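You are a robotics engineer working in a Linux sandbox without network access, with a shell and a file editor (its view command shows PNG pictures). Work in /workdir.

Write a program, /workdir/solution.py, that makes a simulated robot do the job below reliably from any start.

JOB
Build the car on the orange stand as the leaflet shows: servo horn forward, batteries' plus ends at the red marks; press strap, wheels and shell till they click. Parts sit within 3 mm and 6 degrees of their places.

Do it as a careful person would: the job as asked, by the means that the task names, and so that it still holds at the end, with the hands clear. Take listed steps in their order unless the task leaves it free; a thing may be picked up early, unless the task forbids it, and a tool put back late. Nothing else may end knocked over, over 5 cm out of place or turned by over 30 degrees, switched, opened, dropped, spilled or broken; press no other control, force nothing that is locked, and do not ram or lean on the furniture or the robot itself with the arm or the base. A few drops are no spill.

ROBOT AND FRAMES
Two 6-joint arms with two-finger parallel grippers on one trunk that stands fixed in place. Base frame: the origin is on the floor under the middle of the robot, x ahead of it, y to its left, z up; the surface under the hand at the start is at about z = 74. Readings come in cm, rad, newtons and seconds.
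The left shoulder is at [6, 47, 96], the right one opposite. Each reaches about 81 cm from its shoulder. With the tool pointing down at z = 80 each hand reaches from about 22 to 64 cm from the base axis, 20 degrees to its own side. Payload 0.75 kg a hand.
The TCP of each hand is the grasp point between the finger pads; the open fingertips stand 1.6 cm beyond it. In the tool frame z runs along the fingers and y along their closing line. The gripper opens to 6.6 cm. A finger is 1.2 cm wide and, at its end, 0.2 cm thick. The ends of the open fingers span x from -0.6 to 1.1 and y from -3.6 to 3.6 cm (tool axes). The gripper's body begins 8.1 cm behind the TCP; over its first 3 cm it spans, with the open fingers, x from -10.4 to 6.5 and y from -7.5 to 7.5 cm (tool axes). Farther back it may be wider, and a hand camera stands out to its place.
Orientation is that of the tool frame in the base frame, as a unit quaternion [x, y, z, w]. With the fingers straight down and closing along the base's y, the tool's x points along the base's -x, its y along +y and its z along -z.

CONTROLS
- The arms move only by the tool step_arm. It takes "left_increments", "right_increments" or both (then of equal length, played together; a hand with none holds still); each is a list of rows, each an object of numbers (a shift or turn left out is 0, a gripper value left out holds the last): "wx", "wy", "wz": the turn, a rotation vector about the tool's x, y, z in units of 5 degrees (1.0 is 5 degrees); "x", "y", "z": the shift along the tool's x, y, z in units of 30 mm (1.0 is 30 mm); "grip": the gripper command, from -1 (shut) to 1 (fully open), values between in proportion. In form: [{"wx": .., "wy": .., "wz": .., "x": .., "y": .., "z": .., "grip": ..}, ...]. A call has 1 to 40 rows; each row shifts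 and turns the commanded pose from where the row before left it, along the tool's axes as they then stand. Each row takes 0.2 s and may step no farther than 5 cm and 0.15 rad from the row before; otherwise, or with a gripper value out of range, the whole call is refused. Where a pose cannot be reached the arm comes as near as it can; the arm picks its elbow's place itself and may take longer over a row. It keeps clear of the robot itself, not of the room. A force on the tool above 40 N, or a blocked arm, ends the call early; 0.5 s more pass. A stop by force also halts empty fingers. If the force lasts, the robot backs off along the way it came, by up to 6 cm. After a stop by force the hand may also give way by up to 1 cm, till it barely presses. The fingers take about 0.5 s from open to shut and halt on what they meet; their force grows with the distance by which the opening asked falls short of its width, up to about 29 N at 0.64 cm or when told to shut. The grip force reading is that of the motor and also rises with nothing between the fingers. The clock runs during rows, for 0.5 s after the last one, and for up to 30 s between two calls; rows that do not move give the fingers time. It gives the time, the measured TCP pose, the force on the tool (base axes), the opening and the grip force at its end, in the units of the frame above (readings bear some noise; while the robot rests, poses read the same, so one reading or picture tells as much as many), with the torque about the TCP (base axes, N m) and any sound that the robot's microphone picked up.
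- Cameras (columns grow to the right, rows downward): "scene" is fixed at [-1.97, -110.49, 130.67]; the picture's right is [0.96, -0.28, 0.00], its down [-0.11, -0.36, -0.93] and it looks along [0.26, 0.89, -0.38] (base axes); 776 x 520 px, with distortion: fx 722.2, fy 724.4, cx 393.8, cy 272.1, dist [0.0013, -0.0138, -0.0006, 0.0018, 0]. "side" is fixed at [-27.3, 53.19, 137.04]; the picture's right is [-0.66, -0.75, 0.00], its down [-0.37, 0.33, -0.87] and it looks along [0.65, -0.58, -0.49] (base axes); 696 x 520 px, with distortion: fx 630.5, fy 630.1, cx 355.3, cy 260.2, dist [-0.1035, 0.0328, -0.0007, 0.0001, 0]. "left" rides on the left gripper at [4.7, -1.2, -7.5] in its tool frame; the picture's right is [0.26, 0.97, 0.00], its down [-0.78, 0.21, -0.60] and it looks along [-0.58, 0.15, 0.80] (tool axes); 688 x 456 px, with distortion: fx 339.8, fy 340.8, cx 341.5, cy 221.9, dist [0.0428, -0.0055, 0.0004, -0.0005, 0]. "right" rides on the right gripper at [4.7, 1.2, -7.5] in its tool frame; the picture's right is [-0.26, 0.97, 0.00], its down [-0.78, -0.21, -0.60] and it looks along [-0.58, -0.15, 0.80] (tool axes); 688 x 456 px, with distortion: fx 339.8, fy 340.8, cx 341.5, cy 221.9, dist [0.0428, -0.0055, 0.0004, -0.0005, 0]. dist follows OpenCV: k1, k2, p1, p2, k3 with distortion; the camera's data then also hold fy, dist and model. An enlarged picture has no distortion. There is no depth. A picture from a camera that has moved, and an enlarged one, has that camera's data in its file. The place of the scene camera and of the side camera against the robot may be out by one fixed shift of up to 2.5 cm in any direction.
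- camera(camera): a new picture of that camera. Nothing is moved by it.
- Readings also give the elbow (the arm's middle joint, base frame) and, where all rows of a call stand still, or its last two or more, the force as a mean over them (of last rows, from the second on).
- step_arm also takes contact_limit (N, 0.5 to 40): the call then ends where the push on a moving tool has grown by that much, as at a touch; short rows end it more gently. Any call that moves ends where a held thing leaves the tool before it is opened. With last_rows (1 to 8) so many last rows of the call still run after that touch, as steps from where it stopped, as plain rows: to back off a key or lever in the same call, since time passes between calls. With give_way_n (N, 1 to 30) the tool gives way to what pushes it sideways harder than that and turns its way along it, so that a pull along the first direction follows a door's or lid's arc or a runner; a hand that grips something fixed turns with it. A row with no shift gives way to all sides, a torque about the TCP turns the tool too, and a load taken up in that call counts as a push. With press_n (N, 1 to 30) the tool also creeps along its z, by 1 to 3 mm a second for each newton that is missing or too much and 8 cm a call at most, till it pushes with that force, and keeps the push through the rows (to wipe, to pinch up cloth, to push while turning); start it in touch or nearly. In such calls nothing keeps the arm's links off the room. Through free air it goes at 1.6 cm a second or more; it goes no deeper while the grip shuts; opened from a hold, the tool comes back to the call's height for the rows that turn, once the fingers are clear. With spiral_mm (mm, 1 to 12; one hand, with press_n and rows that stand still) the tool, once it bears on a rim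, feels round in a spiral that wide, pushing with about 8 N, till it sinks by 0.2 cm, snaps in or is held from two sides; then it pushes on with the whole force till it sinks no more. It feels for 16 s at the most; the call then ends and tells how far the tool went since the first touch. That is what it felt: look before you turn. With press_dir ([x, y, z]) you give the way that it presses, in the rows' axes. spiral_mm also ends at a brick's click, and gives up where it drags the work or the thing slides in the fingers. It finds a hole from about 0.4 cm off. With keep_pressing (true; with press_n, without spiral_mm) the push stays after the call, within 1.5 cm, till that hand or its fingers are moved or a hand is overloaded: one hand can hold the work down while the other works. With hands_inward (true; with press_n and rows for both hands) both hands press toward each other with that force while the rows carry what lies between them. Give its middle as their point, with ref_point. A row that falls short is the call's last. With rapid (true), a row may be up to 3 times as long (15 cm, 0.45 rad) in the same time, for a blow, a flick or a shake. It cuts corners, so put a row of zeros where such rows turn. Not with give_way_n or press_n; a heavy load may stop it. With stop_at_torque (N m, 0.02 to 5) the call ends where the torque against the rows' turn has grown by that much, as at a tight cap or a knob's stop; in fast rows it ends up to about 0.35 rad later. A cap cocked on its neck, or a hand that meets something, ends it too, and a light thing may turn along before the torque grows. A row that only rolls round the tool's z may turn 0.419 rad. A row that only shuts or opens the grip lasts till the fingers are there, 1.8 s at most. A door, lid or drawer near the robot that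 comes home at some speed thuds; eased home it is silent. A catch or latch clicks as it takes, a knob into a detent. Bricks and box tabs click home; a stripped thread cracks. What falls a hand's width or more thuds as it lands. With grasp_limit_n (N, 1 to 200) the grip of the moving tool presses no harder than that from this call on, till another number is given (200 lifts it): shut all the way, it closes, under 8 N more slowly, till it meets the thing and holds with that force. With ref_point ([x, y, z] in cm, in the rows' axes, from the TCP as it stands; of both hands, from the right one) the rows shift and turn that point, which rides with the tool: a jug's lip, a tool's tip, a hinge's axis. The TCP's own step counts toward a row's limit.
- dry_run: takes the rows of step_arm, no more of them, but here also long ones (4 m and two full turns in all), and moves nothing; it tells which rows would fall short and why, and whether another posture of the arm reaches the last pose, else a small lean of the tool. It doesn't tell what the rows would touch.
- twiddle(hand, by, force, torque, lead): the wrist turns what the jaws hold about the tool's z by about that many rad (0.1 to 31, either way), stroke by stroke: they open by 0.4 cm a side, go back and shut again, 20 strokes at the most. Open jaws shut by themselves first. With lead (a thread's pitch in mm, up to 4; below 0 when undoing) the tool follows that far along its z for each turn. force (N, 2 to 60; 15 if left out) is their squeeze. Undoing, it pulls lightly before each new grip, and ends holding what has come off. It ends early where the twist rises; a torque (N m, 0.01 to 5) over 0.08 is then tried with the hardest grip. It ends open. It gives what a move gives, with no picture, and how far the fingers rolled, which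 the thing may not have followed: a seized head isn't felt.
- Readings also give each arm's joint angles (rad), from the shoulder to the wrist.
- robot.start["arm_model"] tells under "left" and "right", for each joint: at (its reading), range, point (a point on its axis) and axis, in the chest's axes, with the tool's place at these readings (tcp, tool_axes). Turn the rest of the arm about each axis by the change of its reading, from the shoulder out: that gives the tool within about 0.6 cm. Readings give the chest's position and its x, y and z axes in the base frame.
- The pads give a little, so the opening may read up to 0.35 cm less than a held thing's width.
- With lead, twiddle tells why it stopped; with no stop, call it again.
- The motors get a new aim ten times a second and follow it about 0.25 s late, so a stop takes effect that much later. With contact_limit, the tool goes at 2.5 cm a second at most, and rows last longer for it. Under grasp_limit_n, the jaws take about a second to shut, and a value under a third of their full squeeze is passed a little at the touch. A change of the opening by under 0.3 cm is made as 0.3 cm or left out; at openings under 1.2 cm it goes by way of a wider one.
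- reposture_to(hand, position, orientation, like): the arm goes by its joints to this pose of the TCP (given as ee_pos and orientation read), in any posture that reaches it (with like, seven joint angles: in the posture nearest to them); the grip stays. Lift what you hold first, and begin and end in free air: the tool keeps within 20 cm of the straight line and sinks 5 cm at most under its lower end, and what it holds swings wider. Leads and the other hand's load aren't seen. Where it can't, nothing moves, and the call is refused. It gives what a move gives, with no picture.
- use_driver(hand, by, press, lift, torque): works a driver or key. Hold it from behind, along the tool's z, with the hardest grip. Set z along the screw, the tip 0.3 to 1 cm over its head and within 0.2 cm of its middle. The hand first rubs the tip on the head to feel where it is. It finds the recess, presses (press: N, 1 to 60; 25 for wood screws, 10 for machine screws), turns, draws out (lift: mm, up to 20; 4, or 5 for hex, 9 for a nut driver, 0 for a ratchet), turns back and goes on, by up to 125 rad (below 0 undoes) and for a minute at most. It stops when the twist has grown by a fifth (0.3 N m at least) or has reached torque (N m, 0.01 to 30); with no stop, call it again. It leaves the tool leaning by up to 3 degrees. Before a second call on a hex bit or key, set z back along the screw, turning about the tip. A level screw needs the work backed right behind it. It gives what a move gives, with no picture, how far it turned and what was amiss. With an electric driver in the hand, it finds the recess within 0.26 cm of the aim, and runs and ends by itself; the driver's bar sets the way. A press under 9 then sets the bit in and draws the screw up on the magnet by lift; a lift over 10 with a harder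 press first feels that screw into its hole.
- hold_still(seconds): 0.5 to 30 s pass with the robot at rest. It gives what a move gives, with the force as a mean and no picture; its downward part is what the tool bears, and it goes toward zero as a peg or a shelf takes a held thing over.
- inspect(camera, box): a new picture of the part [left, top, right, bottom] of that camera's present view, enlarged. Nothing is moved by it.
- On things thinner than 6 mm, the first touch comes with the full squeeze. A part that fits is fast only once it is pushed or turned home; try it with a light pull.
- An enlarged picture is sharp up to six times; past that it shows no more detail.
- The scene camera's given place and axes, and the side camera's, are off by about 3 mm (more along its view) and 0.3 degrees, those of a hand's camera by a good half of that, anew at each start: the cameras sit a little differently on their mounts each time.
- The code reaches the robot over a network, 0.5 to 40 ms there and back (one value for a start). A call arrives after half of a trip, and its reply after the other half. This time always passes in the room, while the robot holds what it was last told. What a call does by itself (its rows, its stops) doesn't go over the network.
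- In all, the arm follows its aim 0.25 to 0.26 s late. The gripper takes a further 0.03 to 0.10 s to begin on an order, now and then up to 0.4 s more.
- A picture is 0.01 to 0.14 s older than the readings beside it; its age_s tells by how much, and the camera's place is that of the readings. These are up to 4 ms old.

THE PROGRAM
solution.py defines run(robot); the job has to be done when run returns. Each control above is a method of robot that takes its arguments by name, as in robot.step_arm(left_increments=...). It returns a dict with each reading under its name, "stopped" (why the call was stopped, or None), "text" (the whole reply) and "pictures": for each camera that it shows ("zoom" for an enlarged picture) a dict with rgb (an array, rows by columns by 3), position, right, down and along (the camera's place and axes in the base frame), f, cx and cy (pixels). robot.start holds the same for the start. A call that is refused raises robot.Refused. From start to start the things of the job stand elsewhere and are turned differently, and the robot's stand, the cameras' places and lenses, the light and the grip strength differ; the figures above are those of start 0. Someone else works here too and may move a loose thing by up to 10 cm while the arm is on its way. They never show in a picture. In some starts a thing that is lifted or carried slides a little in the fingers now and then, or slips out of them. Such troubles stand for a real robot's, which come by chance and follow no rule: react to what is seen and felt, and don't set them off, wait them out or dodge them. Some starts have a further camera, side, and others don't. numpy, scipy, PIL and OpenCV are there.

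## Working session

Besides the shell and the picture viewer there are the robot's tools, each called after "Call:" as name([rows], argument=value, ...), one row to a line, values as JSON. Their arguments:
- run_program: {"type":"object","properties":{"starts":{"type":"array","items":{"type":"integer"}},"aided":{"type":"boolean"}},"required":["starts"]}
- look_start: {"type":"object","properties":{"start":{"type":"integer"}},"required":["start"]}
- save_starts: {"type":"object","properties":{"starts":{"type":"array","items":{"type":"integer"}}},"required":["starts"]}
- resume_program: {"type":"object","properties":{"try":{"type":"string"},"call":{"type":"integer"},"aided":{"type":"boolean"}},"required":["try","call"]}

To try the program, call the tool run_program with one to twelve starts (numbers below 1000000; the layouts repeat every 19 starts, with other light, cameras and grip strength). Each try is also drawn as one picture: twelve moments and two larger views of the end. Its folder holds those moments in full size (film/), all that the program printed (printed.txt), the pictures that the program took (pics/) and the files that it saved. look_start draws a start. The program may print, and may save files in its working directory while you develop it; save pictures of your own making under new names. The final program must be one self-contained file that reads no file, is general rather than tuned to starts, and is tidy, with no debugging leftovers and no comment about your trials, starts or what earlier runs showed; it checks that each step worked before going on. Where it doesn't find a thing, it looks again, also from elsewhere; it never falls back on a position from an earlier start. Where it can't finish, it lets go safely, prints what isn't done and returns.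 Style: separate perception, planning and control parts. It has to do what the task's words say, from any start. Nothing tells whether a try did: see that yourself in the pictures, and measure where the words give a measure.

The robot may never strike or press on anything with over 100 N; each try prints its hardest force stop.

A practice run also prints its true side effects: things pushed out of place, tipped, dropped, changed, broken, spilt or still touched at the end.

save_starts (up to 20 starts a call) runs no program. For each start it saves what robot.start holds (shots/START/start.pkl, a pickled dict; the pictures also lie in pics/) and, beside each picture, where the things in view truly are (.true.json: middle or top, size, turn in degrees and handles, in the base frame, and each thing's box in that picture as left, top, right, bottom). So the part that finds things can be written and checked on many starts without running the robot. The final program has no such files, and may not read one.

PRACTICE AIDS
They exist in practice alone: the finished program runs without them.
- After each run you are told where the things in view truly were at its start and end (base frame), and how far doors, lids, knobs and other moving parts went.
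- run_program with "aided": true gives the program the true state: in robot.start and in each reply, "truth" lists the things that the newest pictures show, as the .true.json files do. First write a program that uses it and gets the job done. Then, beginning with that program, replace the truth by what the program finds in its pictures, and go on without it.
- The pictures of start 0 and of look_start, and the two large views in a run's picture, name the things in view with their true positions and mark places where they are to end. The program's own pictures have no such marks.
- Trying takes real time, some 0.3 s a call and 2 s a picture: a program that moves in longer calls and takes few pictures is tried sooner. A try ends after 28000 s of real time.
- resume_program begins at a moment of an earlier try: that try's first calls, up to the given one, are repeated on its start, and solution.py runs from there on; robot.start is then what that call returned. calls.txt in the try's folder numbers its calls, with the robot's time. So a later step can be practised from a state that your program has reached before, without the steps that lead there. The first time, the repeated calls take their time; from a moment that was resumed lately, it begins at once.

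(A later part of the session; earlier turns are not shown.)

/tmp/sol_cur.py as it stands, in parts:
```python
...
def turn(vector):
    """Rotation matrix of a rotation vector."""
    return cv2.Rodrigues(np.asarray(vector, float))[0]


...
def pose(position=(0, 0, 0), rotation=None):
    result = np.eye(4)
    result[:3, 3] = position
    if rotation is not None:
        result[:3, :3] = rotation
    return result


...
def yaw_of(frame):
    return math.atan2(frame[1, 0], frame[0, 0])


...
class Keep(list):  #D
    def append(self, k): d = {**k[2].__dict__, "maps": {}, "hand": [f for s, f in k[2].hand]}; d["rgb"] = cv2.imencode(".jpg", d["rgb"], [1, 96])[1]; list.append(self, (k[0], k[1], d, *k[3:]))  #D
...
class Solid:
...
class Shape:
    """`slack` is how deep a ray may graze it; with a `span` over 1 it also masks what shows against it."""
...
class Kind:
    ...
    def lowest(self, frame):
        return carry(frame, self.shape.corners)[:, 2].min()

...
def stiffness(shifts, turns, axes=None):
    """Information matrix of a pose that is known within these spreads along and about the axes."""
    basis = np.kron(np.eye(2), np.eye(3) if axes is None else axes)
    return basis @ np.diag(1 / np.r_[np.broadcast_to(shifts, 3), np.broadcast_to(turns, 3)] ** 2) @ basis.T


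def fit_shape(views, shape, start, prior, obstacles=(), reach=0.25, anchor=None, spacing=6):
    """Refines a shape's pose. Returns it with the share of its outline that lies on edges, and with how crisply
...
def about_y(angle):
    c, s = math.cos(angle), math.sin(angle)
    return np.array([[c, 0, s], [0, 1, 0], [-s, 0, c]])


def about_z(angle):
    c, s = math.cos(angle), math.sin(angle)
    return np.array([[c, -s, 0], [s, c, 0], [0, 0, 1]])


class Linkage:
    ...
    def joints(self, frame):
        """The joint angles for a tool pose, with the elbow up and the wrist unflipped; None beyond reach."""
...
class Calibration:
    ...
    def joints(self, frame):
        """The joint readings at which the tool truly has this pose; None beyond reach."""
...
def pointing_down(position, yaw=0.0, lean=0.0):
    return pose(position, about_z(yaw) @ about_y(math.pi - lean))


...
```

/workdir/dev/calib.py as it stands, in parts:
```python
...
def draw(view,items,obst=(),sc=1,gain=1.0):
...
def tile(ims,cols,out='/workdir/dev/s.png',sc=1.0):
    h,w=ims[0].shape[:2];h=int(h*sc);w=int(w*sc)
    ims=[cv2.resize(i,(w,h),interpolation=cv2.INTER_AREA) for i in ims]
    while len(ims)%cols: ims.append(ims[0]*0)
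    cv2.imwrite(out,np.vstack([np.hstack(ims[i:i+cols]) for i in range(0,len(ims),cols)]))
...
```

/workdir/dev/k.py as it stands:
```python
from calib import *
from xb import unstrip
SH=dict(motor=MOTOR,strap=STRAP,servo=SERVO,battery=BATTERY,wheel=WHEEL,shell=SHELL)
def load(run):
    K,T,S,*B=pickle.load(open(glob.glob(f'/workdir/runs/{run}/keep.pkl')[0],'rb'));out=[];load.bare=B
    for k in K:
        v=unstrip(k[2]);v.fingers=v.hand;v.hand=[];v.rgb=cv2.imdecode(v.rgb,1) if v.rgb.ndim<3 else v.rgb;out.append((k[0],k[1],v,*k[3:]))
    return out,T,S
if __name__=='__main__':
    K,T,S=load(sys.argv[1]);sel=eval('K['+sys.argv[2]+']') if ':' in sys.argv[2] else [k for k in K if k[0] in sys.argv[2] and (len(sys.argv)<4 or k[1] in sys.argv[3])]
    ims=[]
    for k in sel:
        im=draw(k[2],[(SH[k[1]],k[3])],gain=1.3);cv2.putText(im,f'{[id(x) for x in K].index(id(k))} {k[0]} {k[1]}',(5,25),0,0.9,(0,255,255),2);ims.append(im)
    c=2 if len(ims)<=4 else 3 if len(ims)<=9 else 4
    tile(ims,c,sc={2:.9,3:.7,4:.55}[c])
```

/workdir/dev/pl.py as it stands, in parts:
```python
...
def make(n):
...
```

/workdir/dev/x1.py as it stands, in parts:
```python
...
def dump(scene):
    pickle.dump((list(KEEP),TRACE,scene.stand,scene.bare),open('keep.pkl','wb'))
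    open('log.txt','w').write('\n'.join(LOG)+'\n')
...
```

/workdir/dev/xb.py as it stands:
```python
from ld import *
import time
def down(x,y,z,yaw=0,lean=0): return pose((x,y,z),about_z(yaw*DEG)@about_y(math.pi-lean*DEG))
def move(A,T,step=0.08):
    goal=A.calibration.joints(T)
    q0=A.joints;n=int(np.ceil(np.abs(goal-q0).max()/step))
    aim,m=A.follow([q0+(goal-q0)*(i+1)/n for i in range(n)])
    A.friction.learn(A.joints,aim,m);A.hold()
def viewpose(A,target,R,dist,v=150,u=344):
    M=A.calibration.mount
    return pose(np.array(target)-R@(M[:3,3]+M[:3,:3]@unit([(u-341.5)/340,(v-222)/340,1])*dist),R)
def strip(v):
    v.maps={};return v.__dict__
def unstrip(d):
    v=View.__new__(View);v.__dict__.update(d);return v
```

View /workdir/dev/s.png

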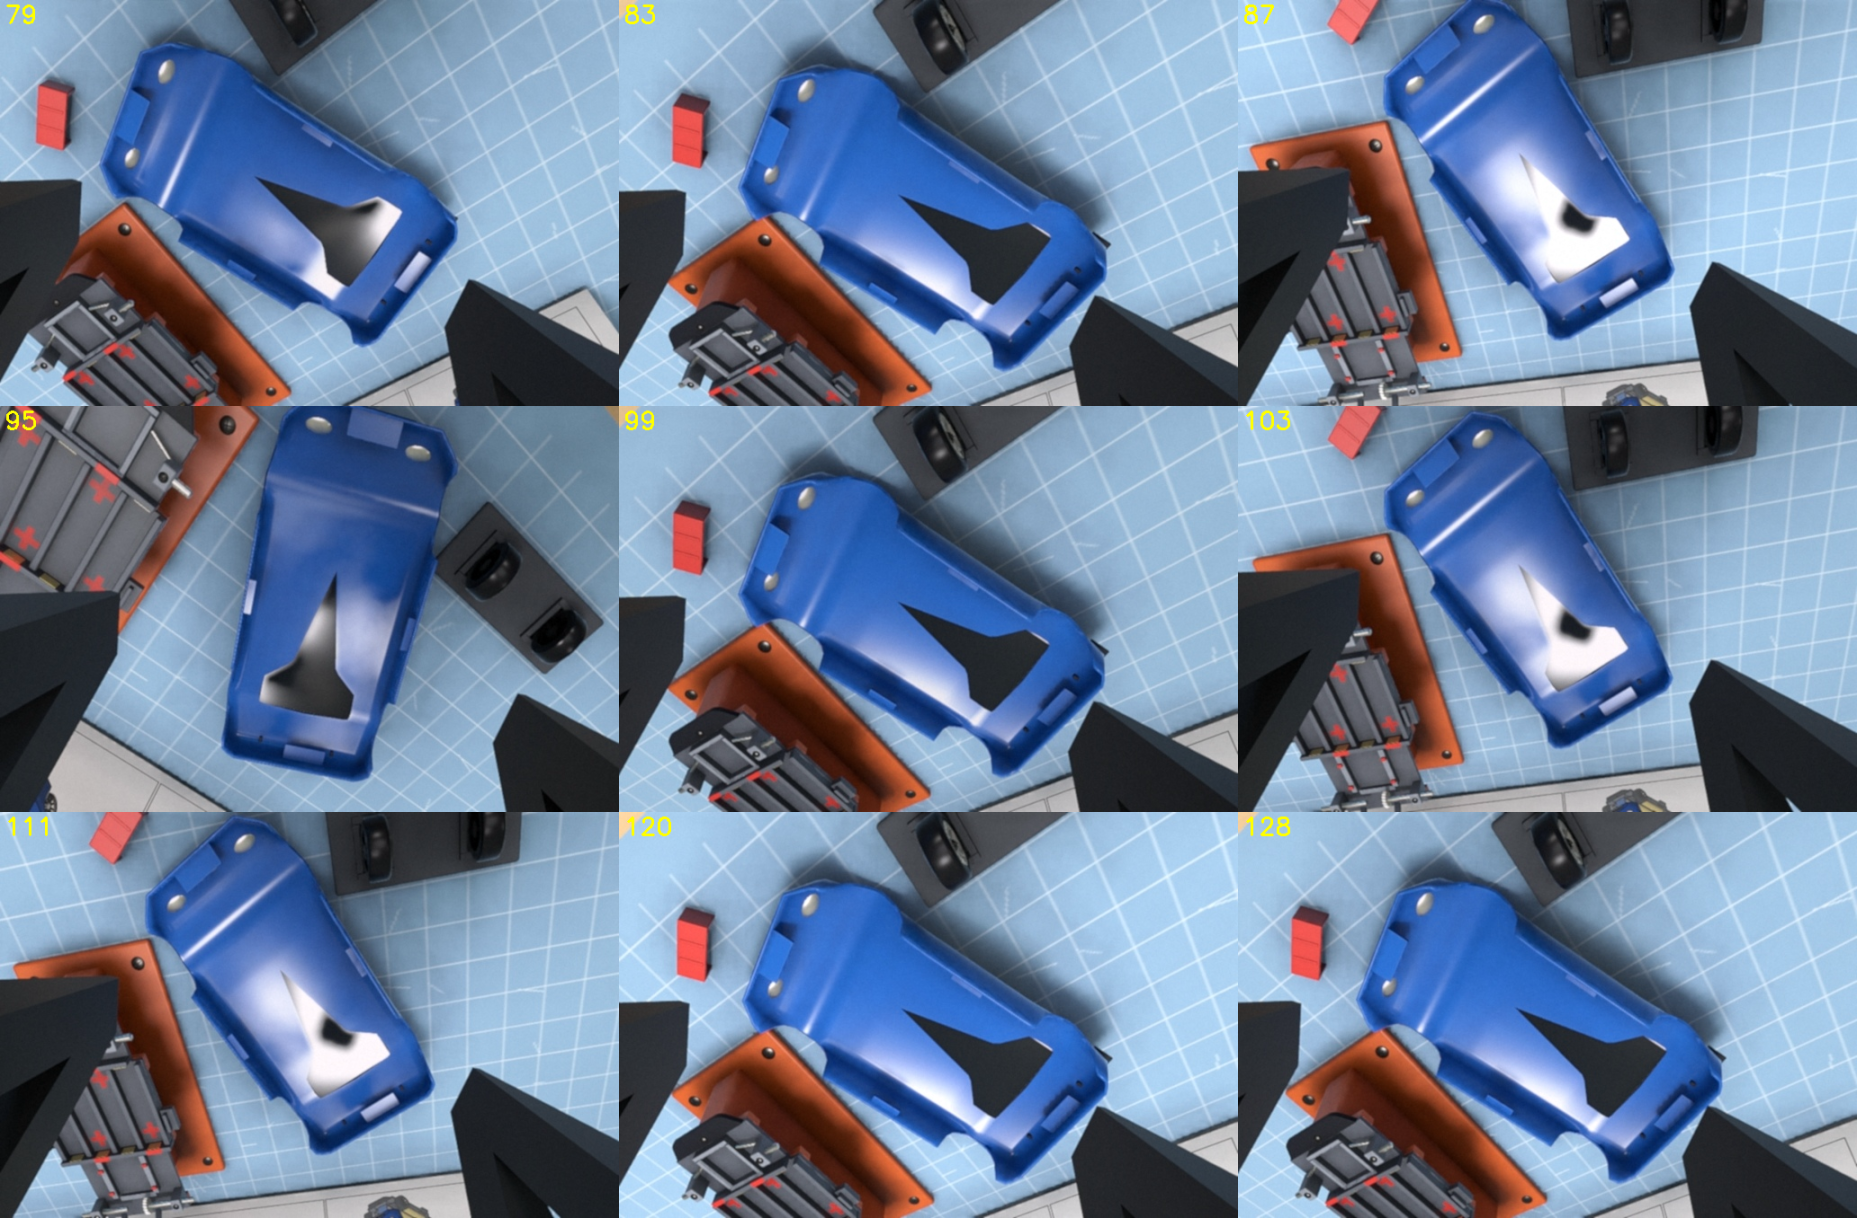

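```bash
cd /workdir; cat src/30_kinematics.py; cat dev/pl2.py dev/rt.py
```

```text
# ======================================================================================
# Planning: the arm's geometry, and where it truly is for given readings
# ======================================================================================

def about_y(angle):
    c, s = math.cos(angle), math.sin(angle)
    return np.array([[c, 0, s], [0, 1, 0], [-s, 0, c]])


def about_z(angle):
    c, s = math.cos(angle), math.sin(angle)
    return np.array([[c, -s, 0], [s, c, 0], [0, 0, 1]])


class Linkage:
    """Waist, shoulder, elbow and a roll-pitch-roll wrist."""
    JOINTS = [0, 1, 3, 4, 5, 6]

    def __init__(self, model, chest):
        points, axes = np.array(model["point"]), np.array(model["axis"])
        upper, fore, hand = points[3] - points[1], points[5] - points[3], model["tcp"] - points[5]
        self.root = chest @ pose(points[1])
        self.lengths = np.linalg.norm([upper, fore, hand], axis=1)
        self.crook = math.atan2(upper @ unit(fore * (1, 1, 0)), upper[2]) - model["at"][1]
        self.signs = np.sign([axes[0] @ Z, 1, 1, axes[4] @ fore, 1, axes[6] @ hand])
        self.limits = np.array(model["range"])[self.JOINTS]

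    def tool(self, joints):
        upper, fore, hand = self.lengths
        waist = about_z(joints[0])
        forearm = waist @ about_y(joints[1] + joints[2])
        rotation = forearm @ about_z(joints[3]) @ about_y(joints[4]) @ about_z(joints[5])
        elbow = upper * waist @ about_y(joints[1] + self.crook)[:, 2]
        return self.root @ pose(elbow + fore * forearm[:, 2] + hand * rotation[:, 2], rotation)

    def joints(self, frame):
        """The joint angles for a tool pose, with the elbow up and the wrist unflipped; None beyond reach."""
        upper, fore, hand = self.lengths
        local = inverse(self.root) @ frame
        wrist = local[:3, 3] - hand * local[:3, 2]
        cosine = (wrist @ wrist - upper ** 2 - fore ** 2) / (2 * upper * fore)
        if abs(cosine) >= 1:
            return None
        bend, waist = math.acos(cosine), math.atan2(wrist[1], wrist[0])
        slope = (math.atan2(math.hypot(wrist[0], wrist[1]), wrist[2])
                 - math.atan2(fore * math.sin(bend), upper + fore * cosine))
        rest = about_y(-slope - bend) @ about_z(-waist) @ local[:3, :3]
        return np.array([waist, slope - self.crook, bend + self.crook, math.atan2(rest[1, 2], rest[0, 2]),
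                         math.acos(np.clip(rest[2, 2], -1, 1)), math.atan2(rest[2, 1], -rest[2, 0])])

    def loads(self, joints):
        """How heavily the arm's weight bears on each joint, as a share of the most that it can."""
        upper, fore = math.sin(joints[1] + self.crook), math.sin(joints[1] + joints[2])
        forearm = about_y(joints[1] + joints[2])
        wrist = forearm @ about_z(joints[3])
        hand = wrist @ about_y(joints[4])[:, 2]
        lever = np.array([-hand[1], hand[0], 0])
        return np.array([0, 0.55 * upper + 0.37 * fore + 0.08 * lever[1], 0.82 * fore + 0.18 * lever[1],
                         lever @ forearm[:, 2], lever @ wrist[:, 1], 0])


class Calibration:
    """Joint zeros, sag, the stand's place and the camera's seat, fitted to what the grid shows."""
    SPREADS = np.r_[[2.5 * DEG] * 6, [0.4 * DEG] * 6, 1.5, 1.5, 0.3, [0.5 * DEG] * 3, [0.2] * 3, [0.2 * DEG] * 3]
    NOISE = np.r_[[0.04] * 3, [0.1 * DEG] * 3]

    def __init__(self, linkage, seat, mount):
        """`seat` is the camera's pose as stated from the read tool, `mount` its pose from the fingertips."""
        self.linkage, self.seat, self.mount = linkage, seat, mount
        self.values = np.zeros(len(self.SPREADS))
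        self.covariance = np.diag(self.SPREADS ** 2)
        self.sightings = []
        self.origin = np.zeros(3)

    def ends(self, values):
        root = self.linkage.root
        stand = shifted(root @ nudged(np.eye(4), values[12:18]) @ inverse(root), self.origin)
        return stand, nudged(self.seat, values[18:24])

    def camera(self, joints, values=None):
        values = self.values if values is None else values
        stand, seat = self.ends(values)
        return stand @ self.linkage.tool(joints + values[:6] + values[6:12] * self.linkage.loads(joints)) @ seat

    def tool(self, joints):
        return self.camera(joints) @ inverse(self.mount)

    def joints(self, frame):
        """The joint readings at which the tool truly has this pose; None beyond reach."""
        stand, seat = self.ends(self.values)
        true = self.linkage.joints(inverse(stand) @ frame @ self.mount @ inverse(seat))
        if true is None:
            return None
        joints = true - self.values[:6]
        return joints - self.values[6:12] * self.linkage.loads(joints)

    def motion(self, joints):
        """How the tool moves with each joint."""
        here = self.tool(joints)
        return np.array([difference(self.tool(joints + step), here) for step in 1e-5 * np.eye(6)]).T / 1e-5

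    def jacobian(self, joints):
        here = self.camera(joints)
        return np.array([difference(self.camera(joints, self.values + step), here)
                         for step in 1e-4 * np.eye(len(self.values))]).T / 1e-4

    def expected(self, joints, seen):
        """Where the camera should be, given how it is seen to be turned and how high it is."""
        here, jacobian = self.camera(joints), self.jacobian(joints)
        spread = jacobian @ self.covariance @ jacobian.T + np.diag(self.NOISE ** 2)
        gain = np.linalg.solve(spread[2:, 2:], spread[2:, :2]).T
        return here[:2, 3] + gain @ difference(seen, here)[2:]

    def learn(self, joints, seen):
        """Takes in a camera pose. The newest one counts most, so the model is truest where the arm is."""
        for _ in range(1 if len(self.sightings) > 3 else 3):
            jacobian = self.jacobian(joints)
            newest = jacobian / self.NOISE[:, None], (difference(seen, self.camera(joints)) + jacobian @ self.values) / self.NOISE
            rows = np.vstack([np.diag(1 / self.SPREADS), 4 * newest[0]] + [s[0] for s in self.sightings])
            sides = np.concatenate([0 * self.SPREADS, 4 * newest[1]] + [s[1] for s in self.sightings])
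            self.covariance = np.linalg.inv(rows.T @ rows)
            self.values = self.covariance @ rows.T @ sides
        self.sightings.append(newest)


from pl import *
import ld
K,B0=float(sys.argv[1]),float(sys.argv[2])
def strain(arm, tool):
    joints = arm.calibration.joints(tool) if lean_cost(tool) < np.inf else None
    if joints is None: return np.inf
    low, high = arm.linkage.limits.T
    bend = joints[2] - arm.linkage.crook
    if (joints < low + 0.08).any() or (joints > high - 0.08).any() or bend < 0.3 or joints[4] < 0.25: return np.inf
    return lean_cost(tool) + K * max(0.0, B0 - bend) ** 2 + 0.1 * abs(joints[5])
ld.strain=strain
for n in map(int,sys.argv[3:]):
    sc,arms=make(n);out=[];t0=time.time();active=arms[0]
    for step in STEPS:
        for k in range(4):
            m=plan_move(sc,step,arms,active)
            if m is None: out.append(step.title+' NONE');break
            active=m.arm
            def bl(f):
                T=f@m.grip.frame;return '%.1f/%d'%(m.arm.calibration.joints(T)[2]-m.arm.linkage.crook,math.acos(min(1,-T[2,2]))/DEG)
            out.append('%s%s%s %s>%s'%(step.kind.name[:3]+(str(m.grip.frame[1:3,3].round(2))if step.kind is WHEELS else ''),m.arm.side[0].upper(),'' if m.step else '~',bl(m.source),bl(m.target)))
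            if m.step: m.part.step,m.part.frame=step,sc.stand@step.seat;break
            m.part.frame=m.landing;m.part.propped=False
    print(n,' | '.join(out),'t%.0f'%(time.time()-t0),flush=True)
"""offline: can tipped parts be planned to their seats?"""
from pl import *
def sim(n,kind,rest,xy,yaw):
    sc,arms=make(n);step=[s for s in STEPS if s.kind is kind][0]
    for s in STEPS[:STEPS.index(step)]:
        p=sc.loose(s.kind)[0];p.step=s;p.frame=sc.stand@s.seat
    part=sc.loose(kind)[0]
    sc.parts=[p for p in sc.parts if p.kind is not kind or p is part or p.step]
    part.propped=False;part.frame=flat_pose(sc.stand[0,3]+xy[0],sc.stand[1,3]+xy[1],74,yaw*DEG)@rest
    sc.parts=[p for p in sc.parts if p is part or p.step or np.linalg.norm(p.middle-part.middle)>p.kind.shape.radius+2.5]
    out=[];active=arms[0];t0=time.time()
    for k in range(5):
        m=plan_move(sc,step,arms,active)
        if m is None: out.append('NONE');break
        active=m.arm
        out.append('%s%s%.1f'%(m.arm.side[0].upper(),'' if m.step else '~%d'%(kind.tilt(m.target)/DEG),m.cost))
        if m.step: break
        part.frame=m.landing
    return ' '.join(out)+' t%.0f'%(time.time()-t0)
if __name__=='__main__':
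    rng=np.random.default_rng(1)
    for kind in KINDS:
        if kind.name not in sys.argv[1]: continue
        for r,rest in enumerate(kind.rests[1:]):
            for n in map(int,sys.argv[2:]):
                xy=(rng.uniform(-5,3),rng.uniform(7.5,12));yaw=rng.uniform(0,360)
                print(kind.name,r+1,n,np.round(xy),int(yaw),sim(n,kind,rest,xy,yaw),flush=True)
```

```bash
cd /workdir/dev; cat pl.py; cat > /tmp/a.py <<'E'
from pl import *
sc,arms=make(4);arm=arms[1]
print(arm.linkage.limits,arm.linkage.lengths,arm.linkage.crook)
def ok(tool):
    j=arm.calibration.joints(tool)
    if j is None: return False
    low,high=arm.linkage.limits.T;bend=j[2]-arm.linkage.crook
    return not((j[:5]<low[:5]+.08).any() or (j[:5]>high[:5]-.08).any() or bend<.3 or j[4]<.25)
for z in (78,83):
  for xy in ((37,5),(30,20),(45,20),(35,35),(48,-2)):
    out=np.array(xy)-(6,47);a0=math.atan2(out[1],out[0]);row=[]
    for az in range(0,360,30):
        L=[l for l in range(0,100,5) if ok(pointing_down((*xy,z),a0+az*DEG,l*DEG))]
        row.append('%2d-%2d'%(L[0],L[-1]) if L else ' --- ')
    print(z,xy,int(np.linalg.norm(out)),' '.join(row))
E
./r /tmp/a.py
```

```text
from xb import *
import json,glob
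class R: pass
def make(n):
    r=R();r.start=pickle.load(open(f'/workdir/shots/{n}/start.pkl','rb'))
    things={}
    for f in glob.glob(f'/workdir/shots/{n}/pics/*.true.json'):
        for t in json.load(open(f))['things']: things[(t['name'],*t['centre'])]=t
    things=list(things.values())
    sc=Scene();arms=(Arm(r,'right'),Arm(r,'left'))
    bat=[t for t in things if 'battery' in t['name']];wh=[t for t in things if 'wheel' in t['name']]
    x=bat[0]['centre'][0]-4.8;y=max(t['centre'][1] for t in bat)+14.6
    sc.stand=pose((x,y,79.25))
    sc.racks=[(BATTERY_RACK,pose((x+4.8,y-20.9,74)))]+[(WHEEL_RACK,flat_pose(x-9.2,y+s*17,74,0 if s>0 else math.pi)) for s in (-1,1)]
    for sh,f in sc.racks[1:]: sc.parts+=[Part(WHEELS,f@pose((0,yy,1.63)),True) for yy in(-2.3,2.3)]
    for t in things:
        c,yaw,nm=t['centre'],t['yaw']*DEG,t['name']
        if 'battery' in nm: sc.parts.append(Part(BATTERIES,flat_pose(c[0],c[1],74.92,0)))
        if nm=='club motor': sc.parts.append(Part(MOTORS,flat_pose(c[0],c[1],74.77,yaw+math.pi)@pose((-.33,0,0))))
        if 'strap' in nm: sc.parts.append(Part(STRAPS,flat_pose(c[0],c[1],74.635,yaw+math.pi/2)))
        if 'servo' in nm: sc.parts.append(Part(SERVOS,flat_pose(c[0],c[1],74.85,yaw-math.pi/2)))
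        if 'shell' in nm: sc.parts.append(Part(SHELLS,flat_pose(c[0],c[1],74,yaw-math.pi/2)))
        if 'leaflet' in nm: sc.fixtures.append((LEAFLET,flat_pose(c[0],c[1],74,yaw+math.pi/2)@pose((-7.25,0,0))))
    sc.bare=(sc.cells[...,0]>x-17.7+1.4)&(sc.cells[...,0]<x+9)&(sc.cells[...,1]<y+45)&(sc.cells[...,1]>y-30)
    return sc,arms
if __name__=='__main__':
  for n in map(int,sys.argv[1:]):
    sc,arms=make(n);out=[];t0=time.time();active=arms[0]
    for step in STEPS:
        for k in range(4):
            m=plan_move(sc,step,arms,active)
            if m is None: out.append(step.title+' NONE');break
            active=m.arm
            out.append('%s%s%s%.1f'%(step.kind.name[:3],m.arm.side[0].upper(),'' if m.step else '~',m.cost))
            if m.step: m.part.step,m.part.frame=step,sc.stand@step.seat;break
            m.part.frame=m.target;m.part.propped=False
            if step.kind is SHELLS: out.append(str(m.target[:2,3]))
    print(n,' '.join(out),'t%.0f'%(time.time()-t0),flush=True)
[[-3.05  3.05]
 [-1.82  1.22]
 [ 0.03  3.11]
 [-3.05  3.05]
 [-1.83  2.2 ]
 [-3.05  3.05]] [30.59 30.   19.97] 0.19592844988656927
78 (37, 5) 52  0-25  0-95  0-90  0-60  0-30  0-20  0-20  0-20  0-30  0-60  0-90  0-95
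78 (30, 20) 36  0-15  0-95  0-95  0-95  0-80  0-65  0-60  0-65  0-80  0-95  0-95  0-95
78 (45, 20) 47  0-25  0-95  0-95  0-75  0-50  0-35  0-30  0-35  0-50  0-75  0-95  0-95
78 (35, 35) 31  0-15  0-95  0-95  0-95  0-90  0-75  0-70  0-75  0-90  0-95  0-95  0-95
78 (48, -2) 64 15-40 20-85  ---   ---   ---   ---   ---   ---   ---   ---   ---  20-85
83 (37, 5) 52  0-30  0-95  0-95  0-75  0-35  0-20  0-20  0-20  0-35  0-75  0-95  0-95
83 (30, 20) 36  0-25  0-95  0-95  0-95  0-85  0-65  0-55  0-65  0-85  0-95  0-95  0-95
83 (45, 20) 47  0-30  0-95  0-95  0-90  0-55  0-40  0-35  0-40  0-55  0-90  0-95  0-95
83 (35, 35) 31  0-20  0-95  0-95  0-95  0-90  0-75  0-65  0-75  0-90  0-95  0-95  0-95
83 (48, -2) 64 15-40 20-95 35-65  ---   ---   ---   ---   ---   ---   ---  35-65 20-95
```

```bash
cd /workdir/dev; cat > /tmp/a.py <<'E'
from k import *
K,T,S=load('035_start4')
ids=[73,77,79,83,87,95,99,103,111]
V=[K[i][2] for i in ids]
body=SHELL.solids[0];sh=Shape([Solid(body.corners,'blue')]+SHELL.solids[1:])
f0=K[79][3]
best=[]
for pitch in (-12,0,9):
  for flip in (0,180):
    f=pose((37.0,5.1,78.0),about_z((-153+flip)*DEG)@turn(np.pi*X)@about_y(pitch*DEG))
    r=fit_shape(V,sh,f,stiffness(1,10*DEG),[],0.6);print(pitch,flip,r[0][:3,3],yaw_of(r[0])/DEG,r[0][2,:3],r[1:]);best.append(r)
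f=max(best,key=lambda r:r[1])[0]
print(SHELLS.lowest(f))
pickle.dump(f,open('/tmp/f.pkl','wb'))
tile([draw(v,[(sh,f)],gain=1.3) for v in V],3,sc=0.9)
E
./r /tmp/a.py
```

```text
-12 0 [37.29  5.03 77.49] -153.52439126780774 [-0.2  -0.   -0.98] (np.float64(0.6209003487722301), np.float64(0.5646952115618523))
-12 180 [37.48  5.19 77.18] 25.379063221114816 [-0.11  0.06 -0.99] (np.float64(0.48445048795946083), np.float64(0.363975920534407))
0 0 [37.38  5.11 77.68] -153.64705023225054 [-0.14 -0.   -0.99] (np.float64(0.5965678634449324), np.float64(0.5045252239843008))
0 180 [37.35  5.09 77.56] 25.620344403959784 [ 0.17 -0.   -0.99] (np.float64(0.7294039947085343), np.float64(0.6704996961455995))
9 0 [37.32  5.12 77.65] -154.6524587301908 [ 0.13 -0.06 -0.99] (np.float64(0.3458441233779614), np.float64(0.25878529016355095))
9 180 [37.3   5.05 77.51] 25.882488671314785 [ 0.19 -0.   -0.98] (np.float64(0.7489032882844688), np.float64(0.7113116762674965))
73.69931073304578
```

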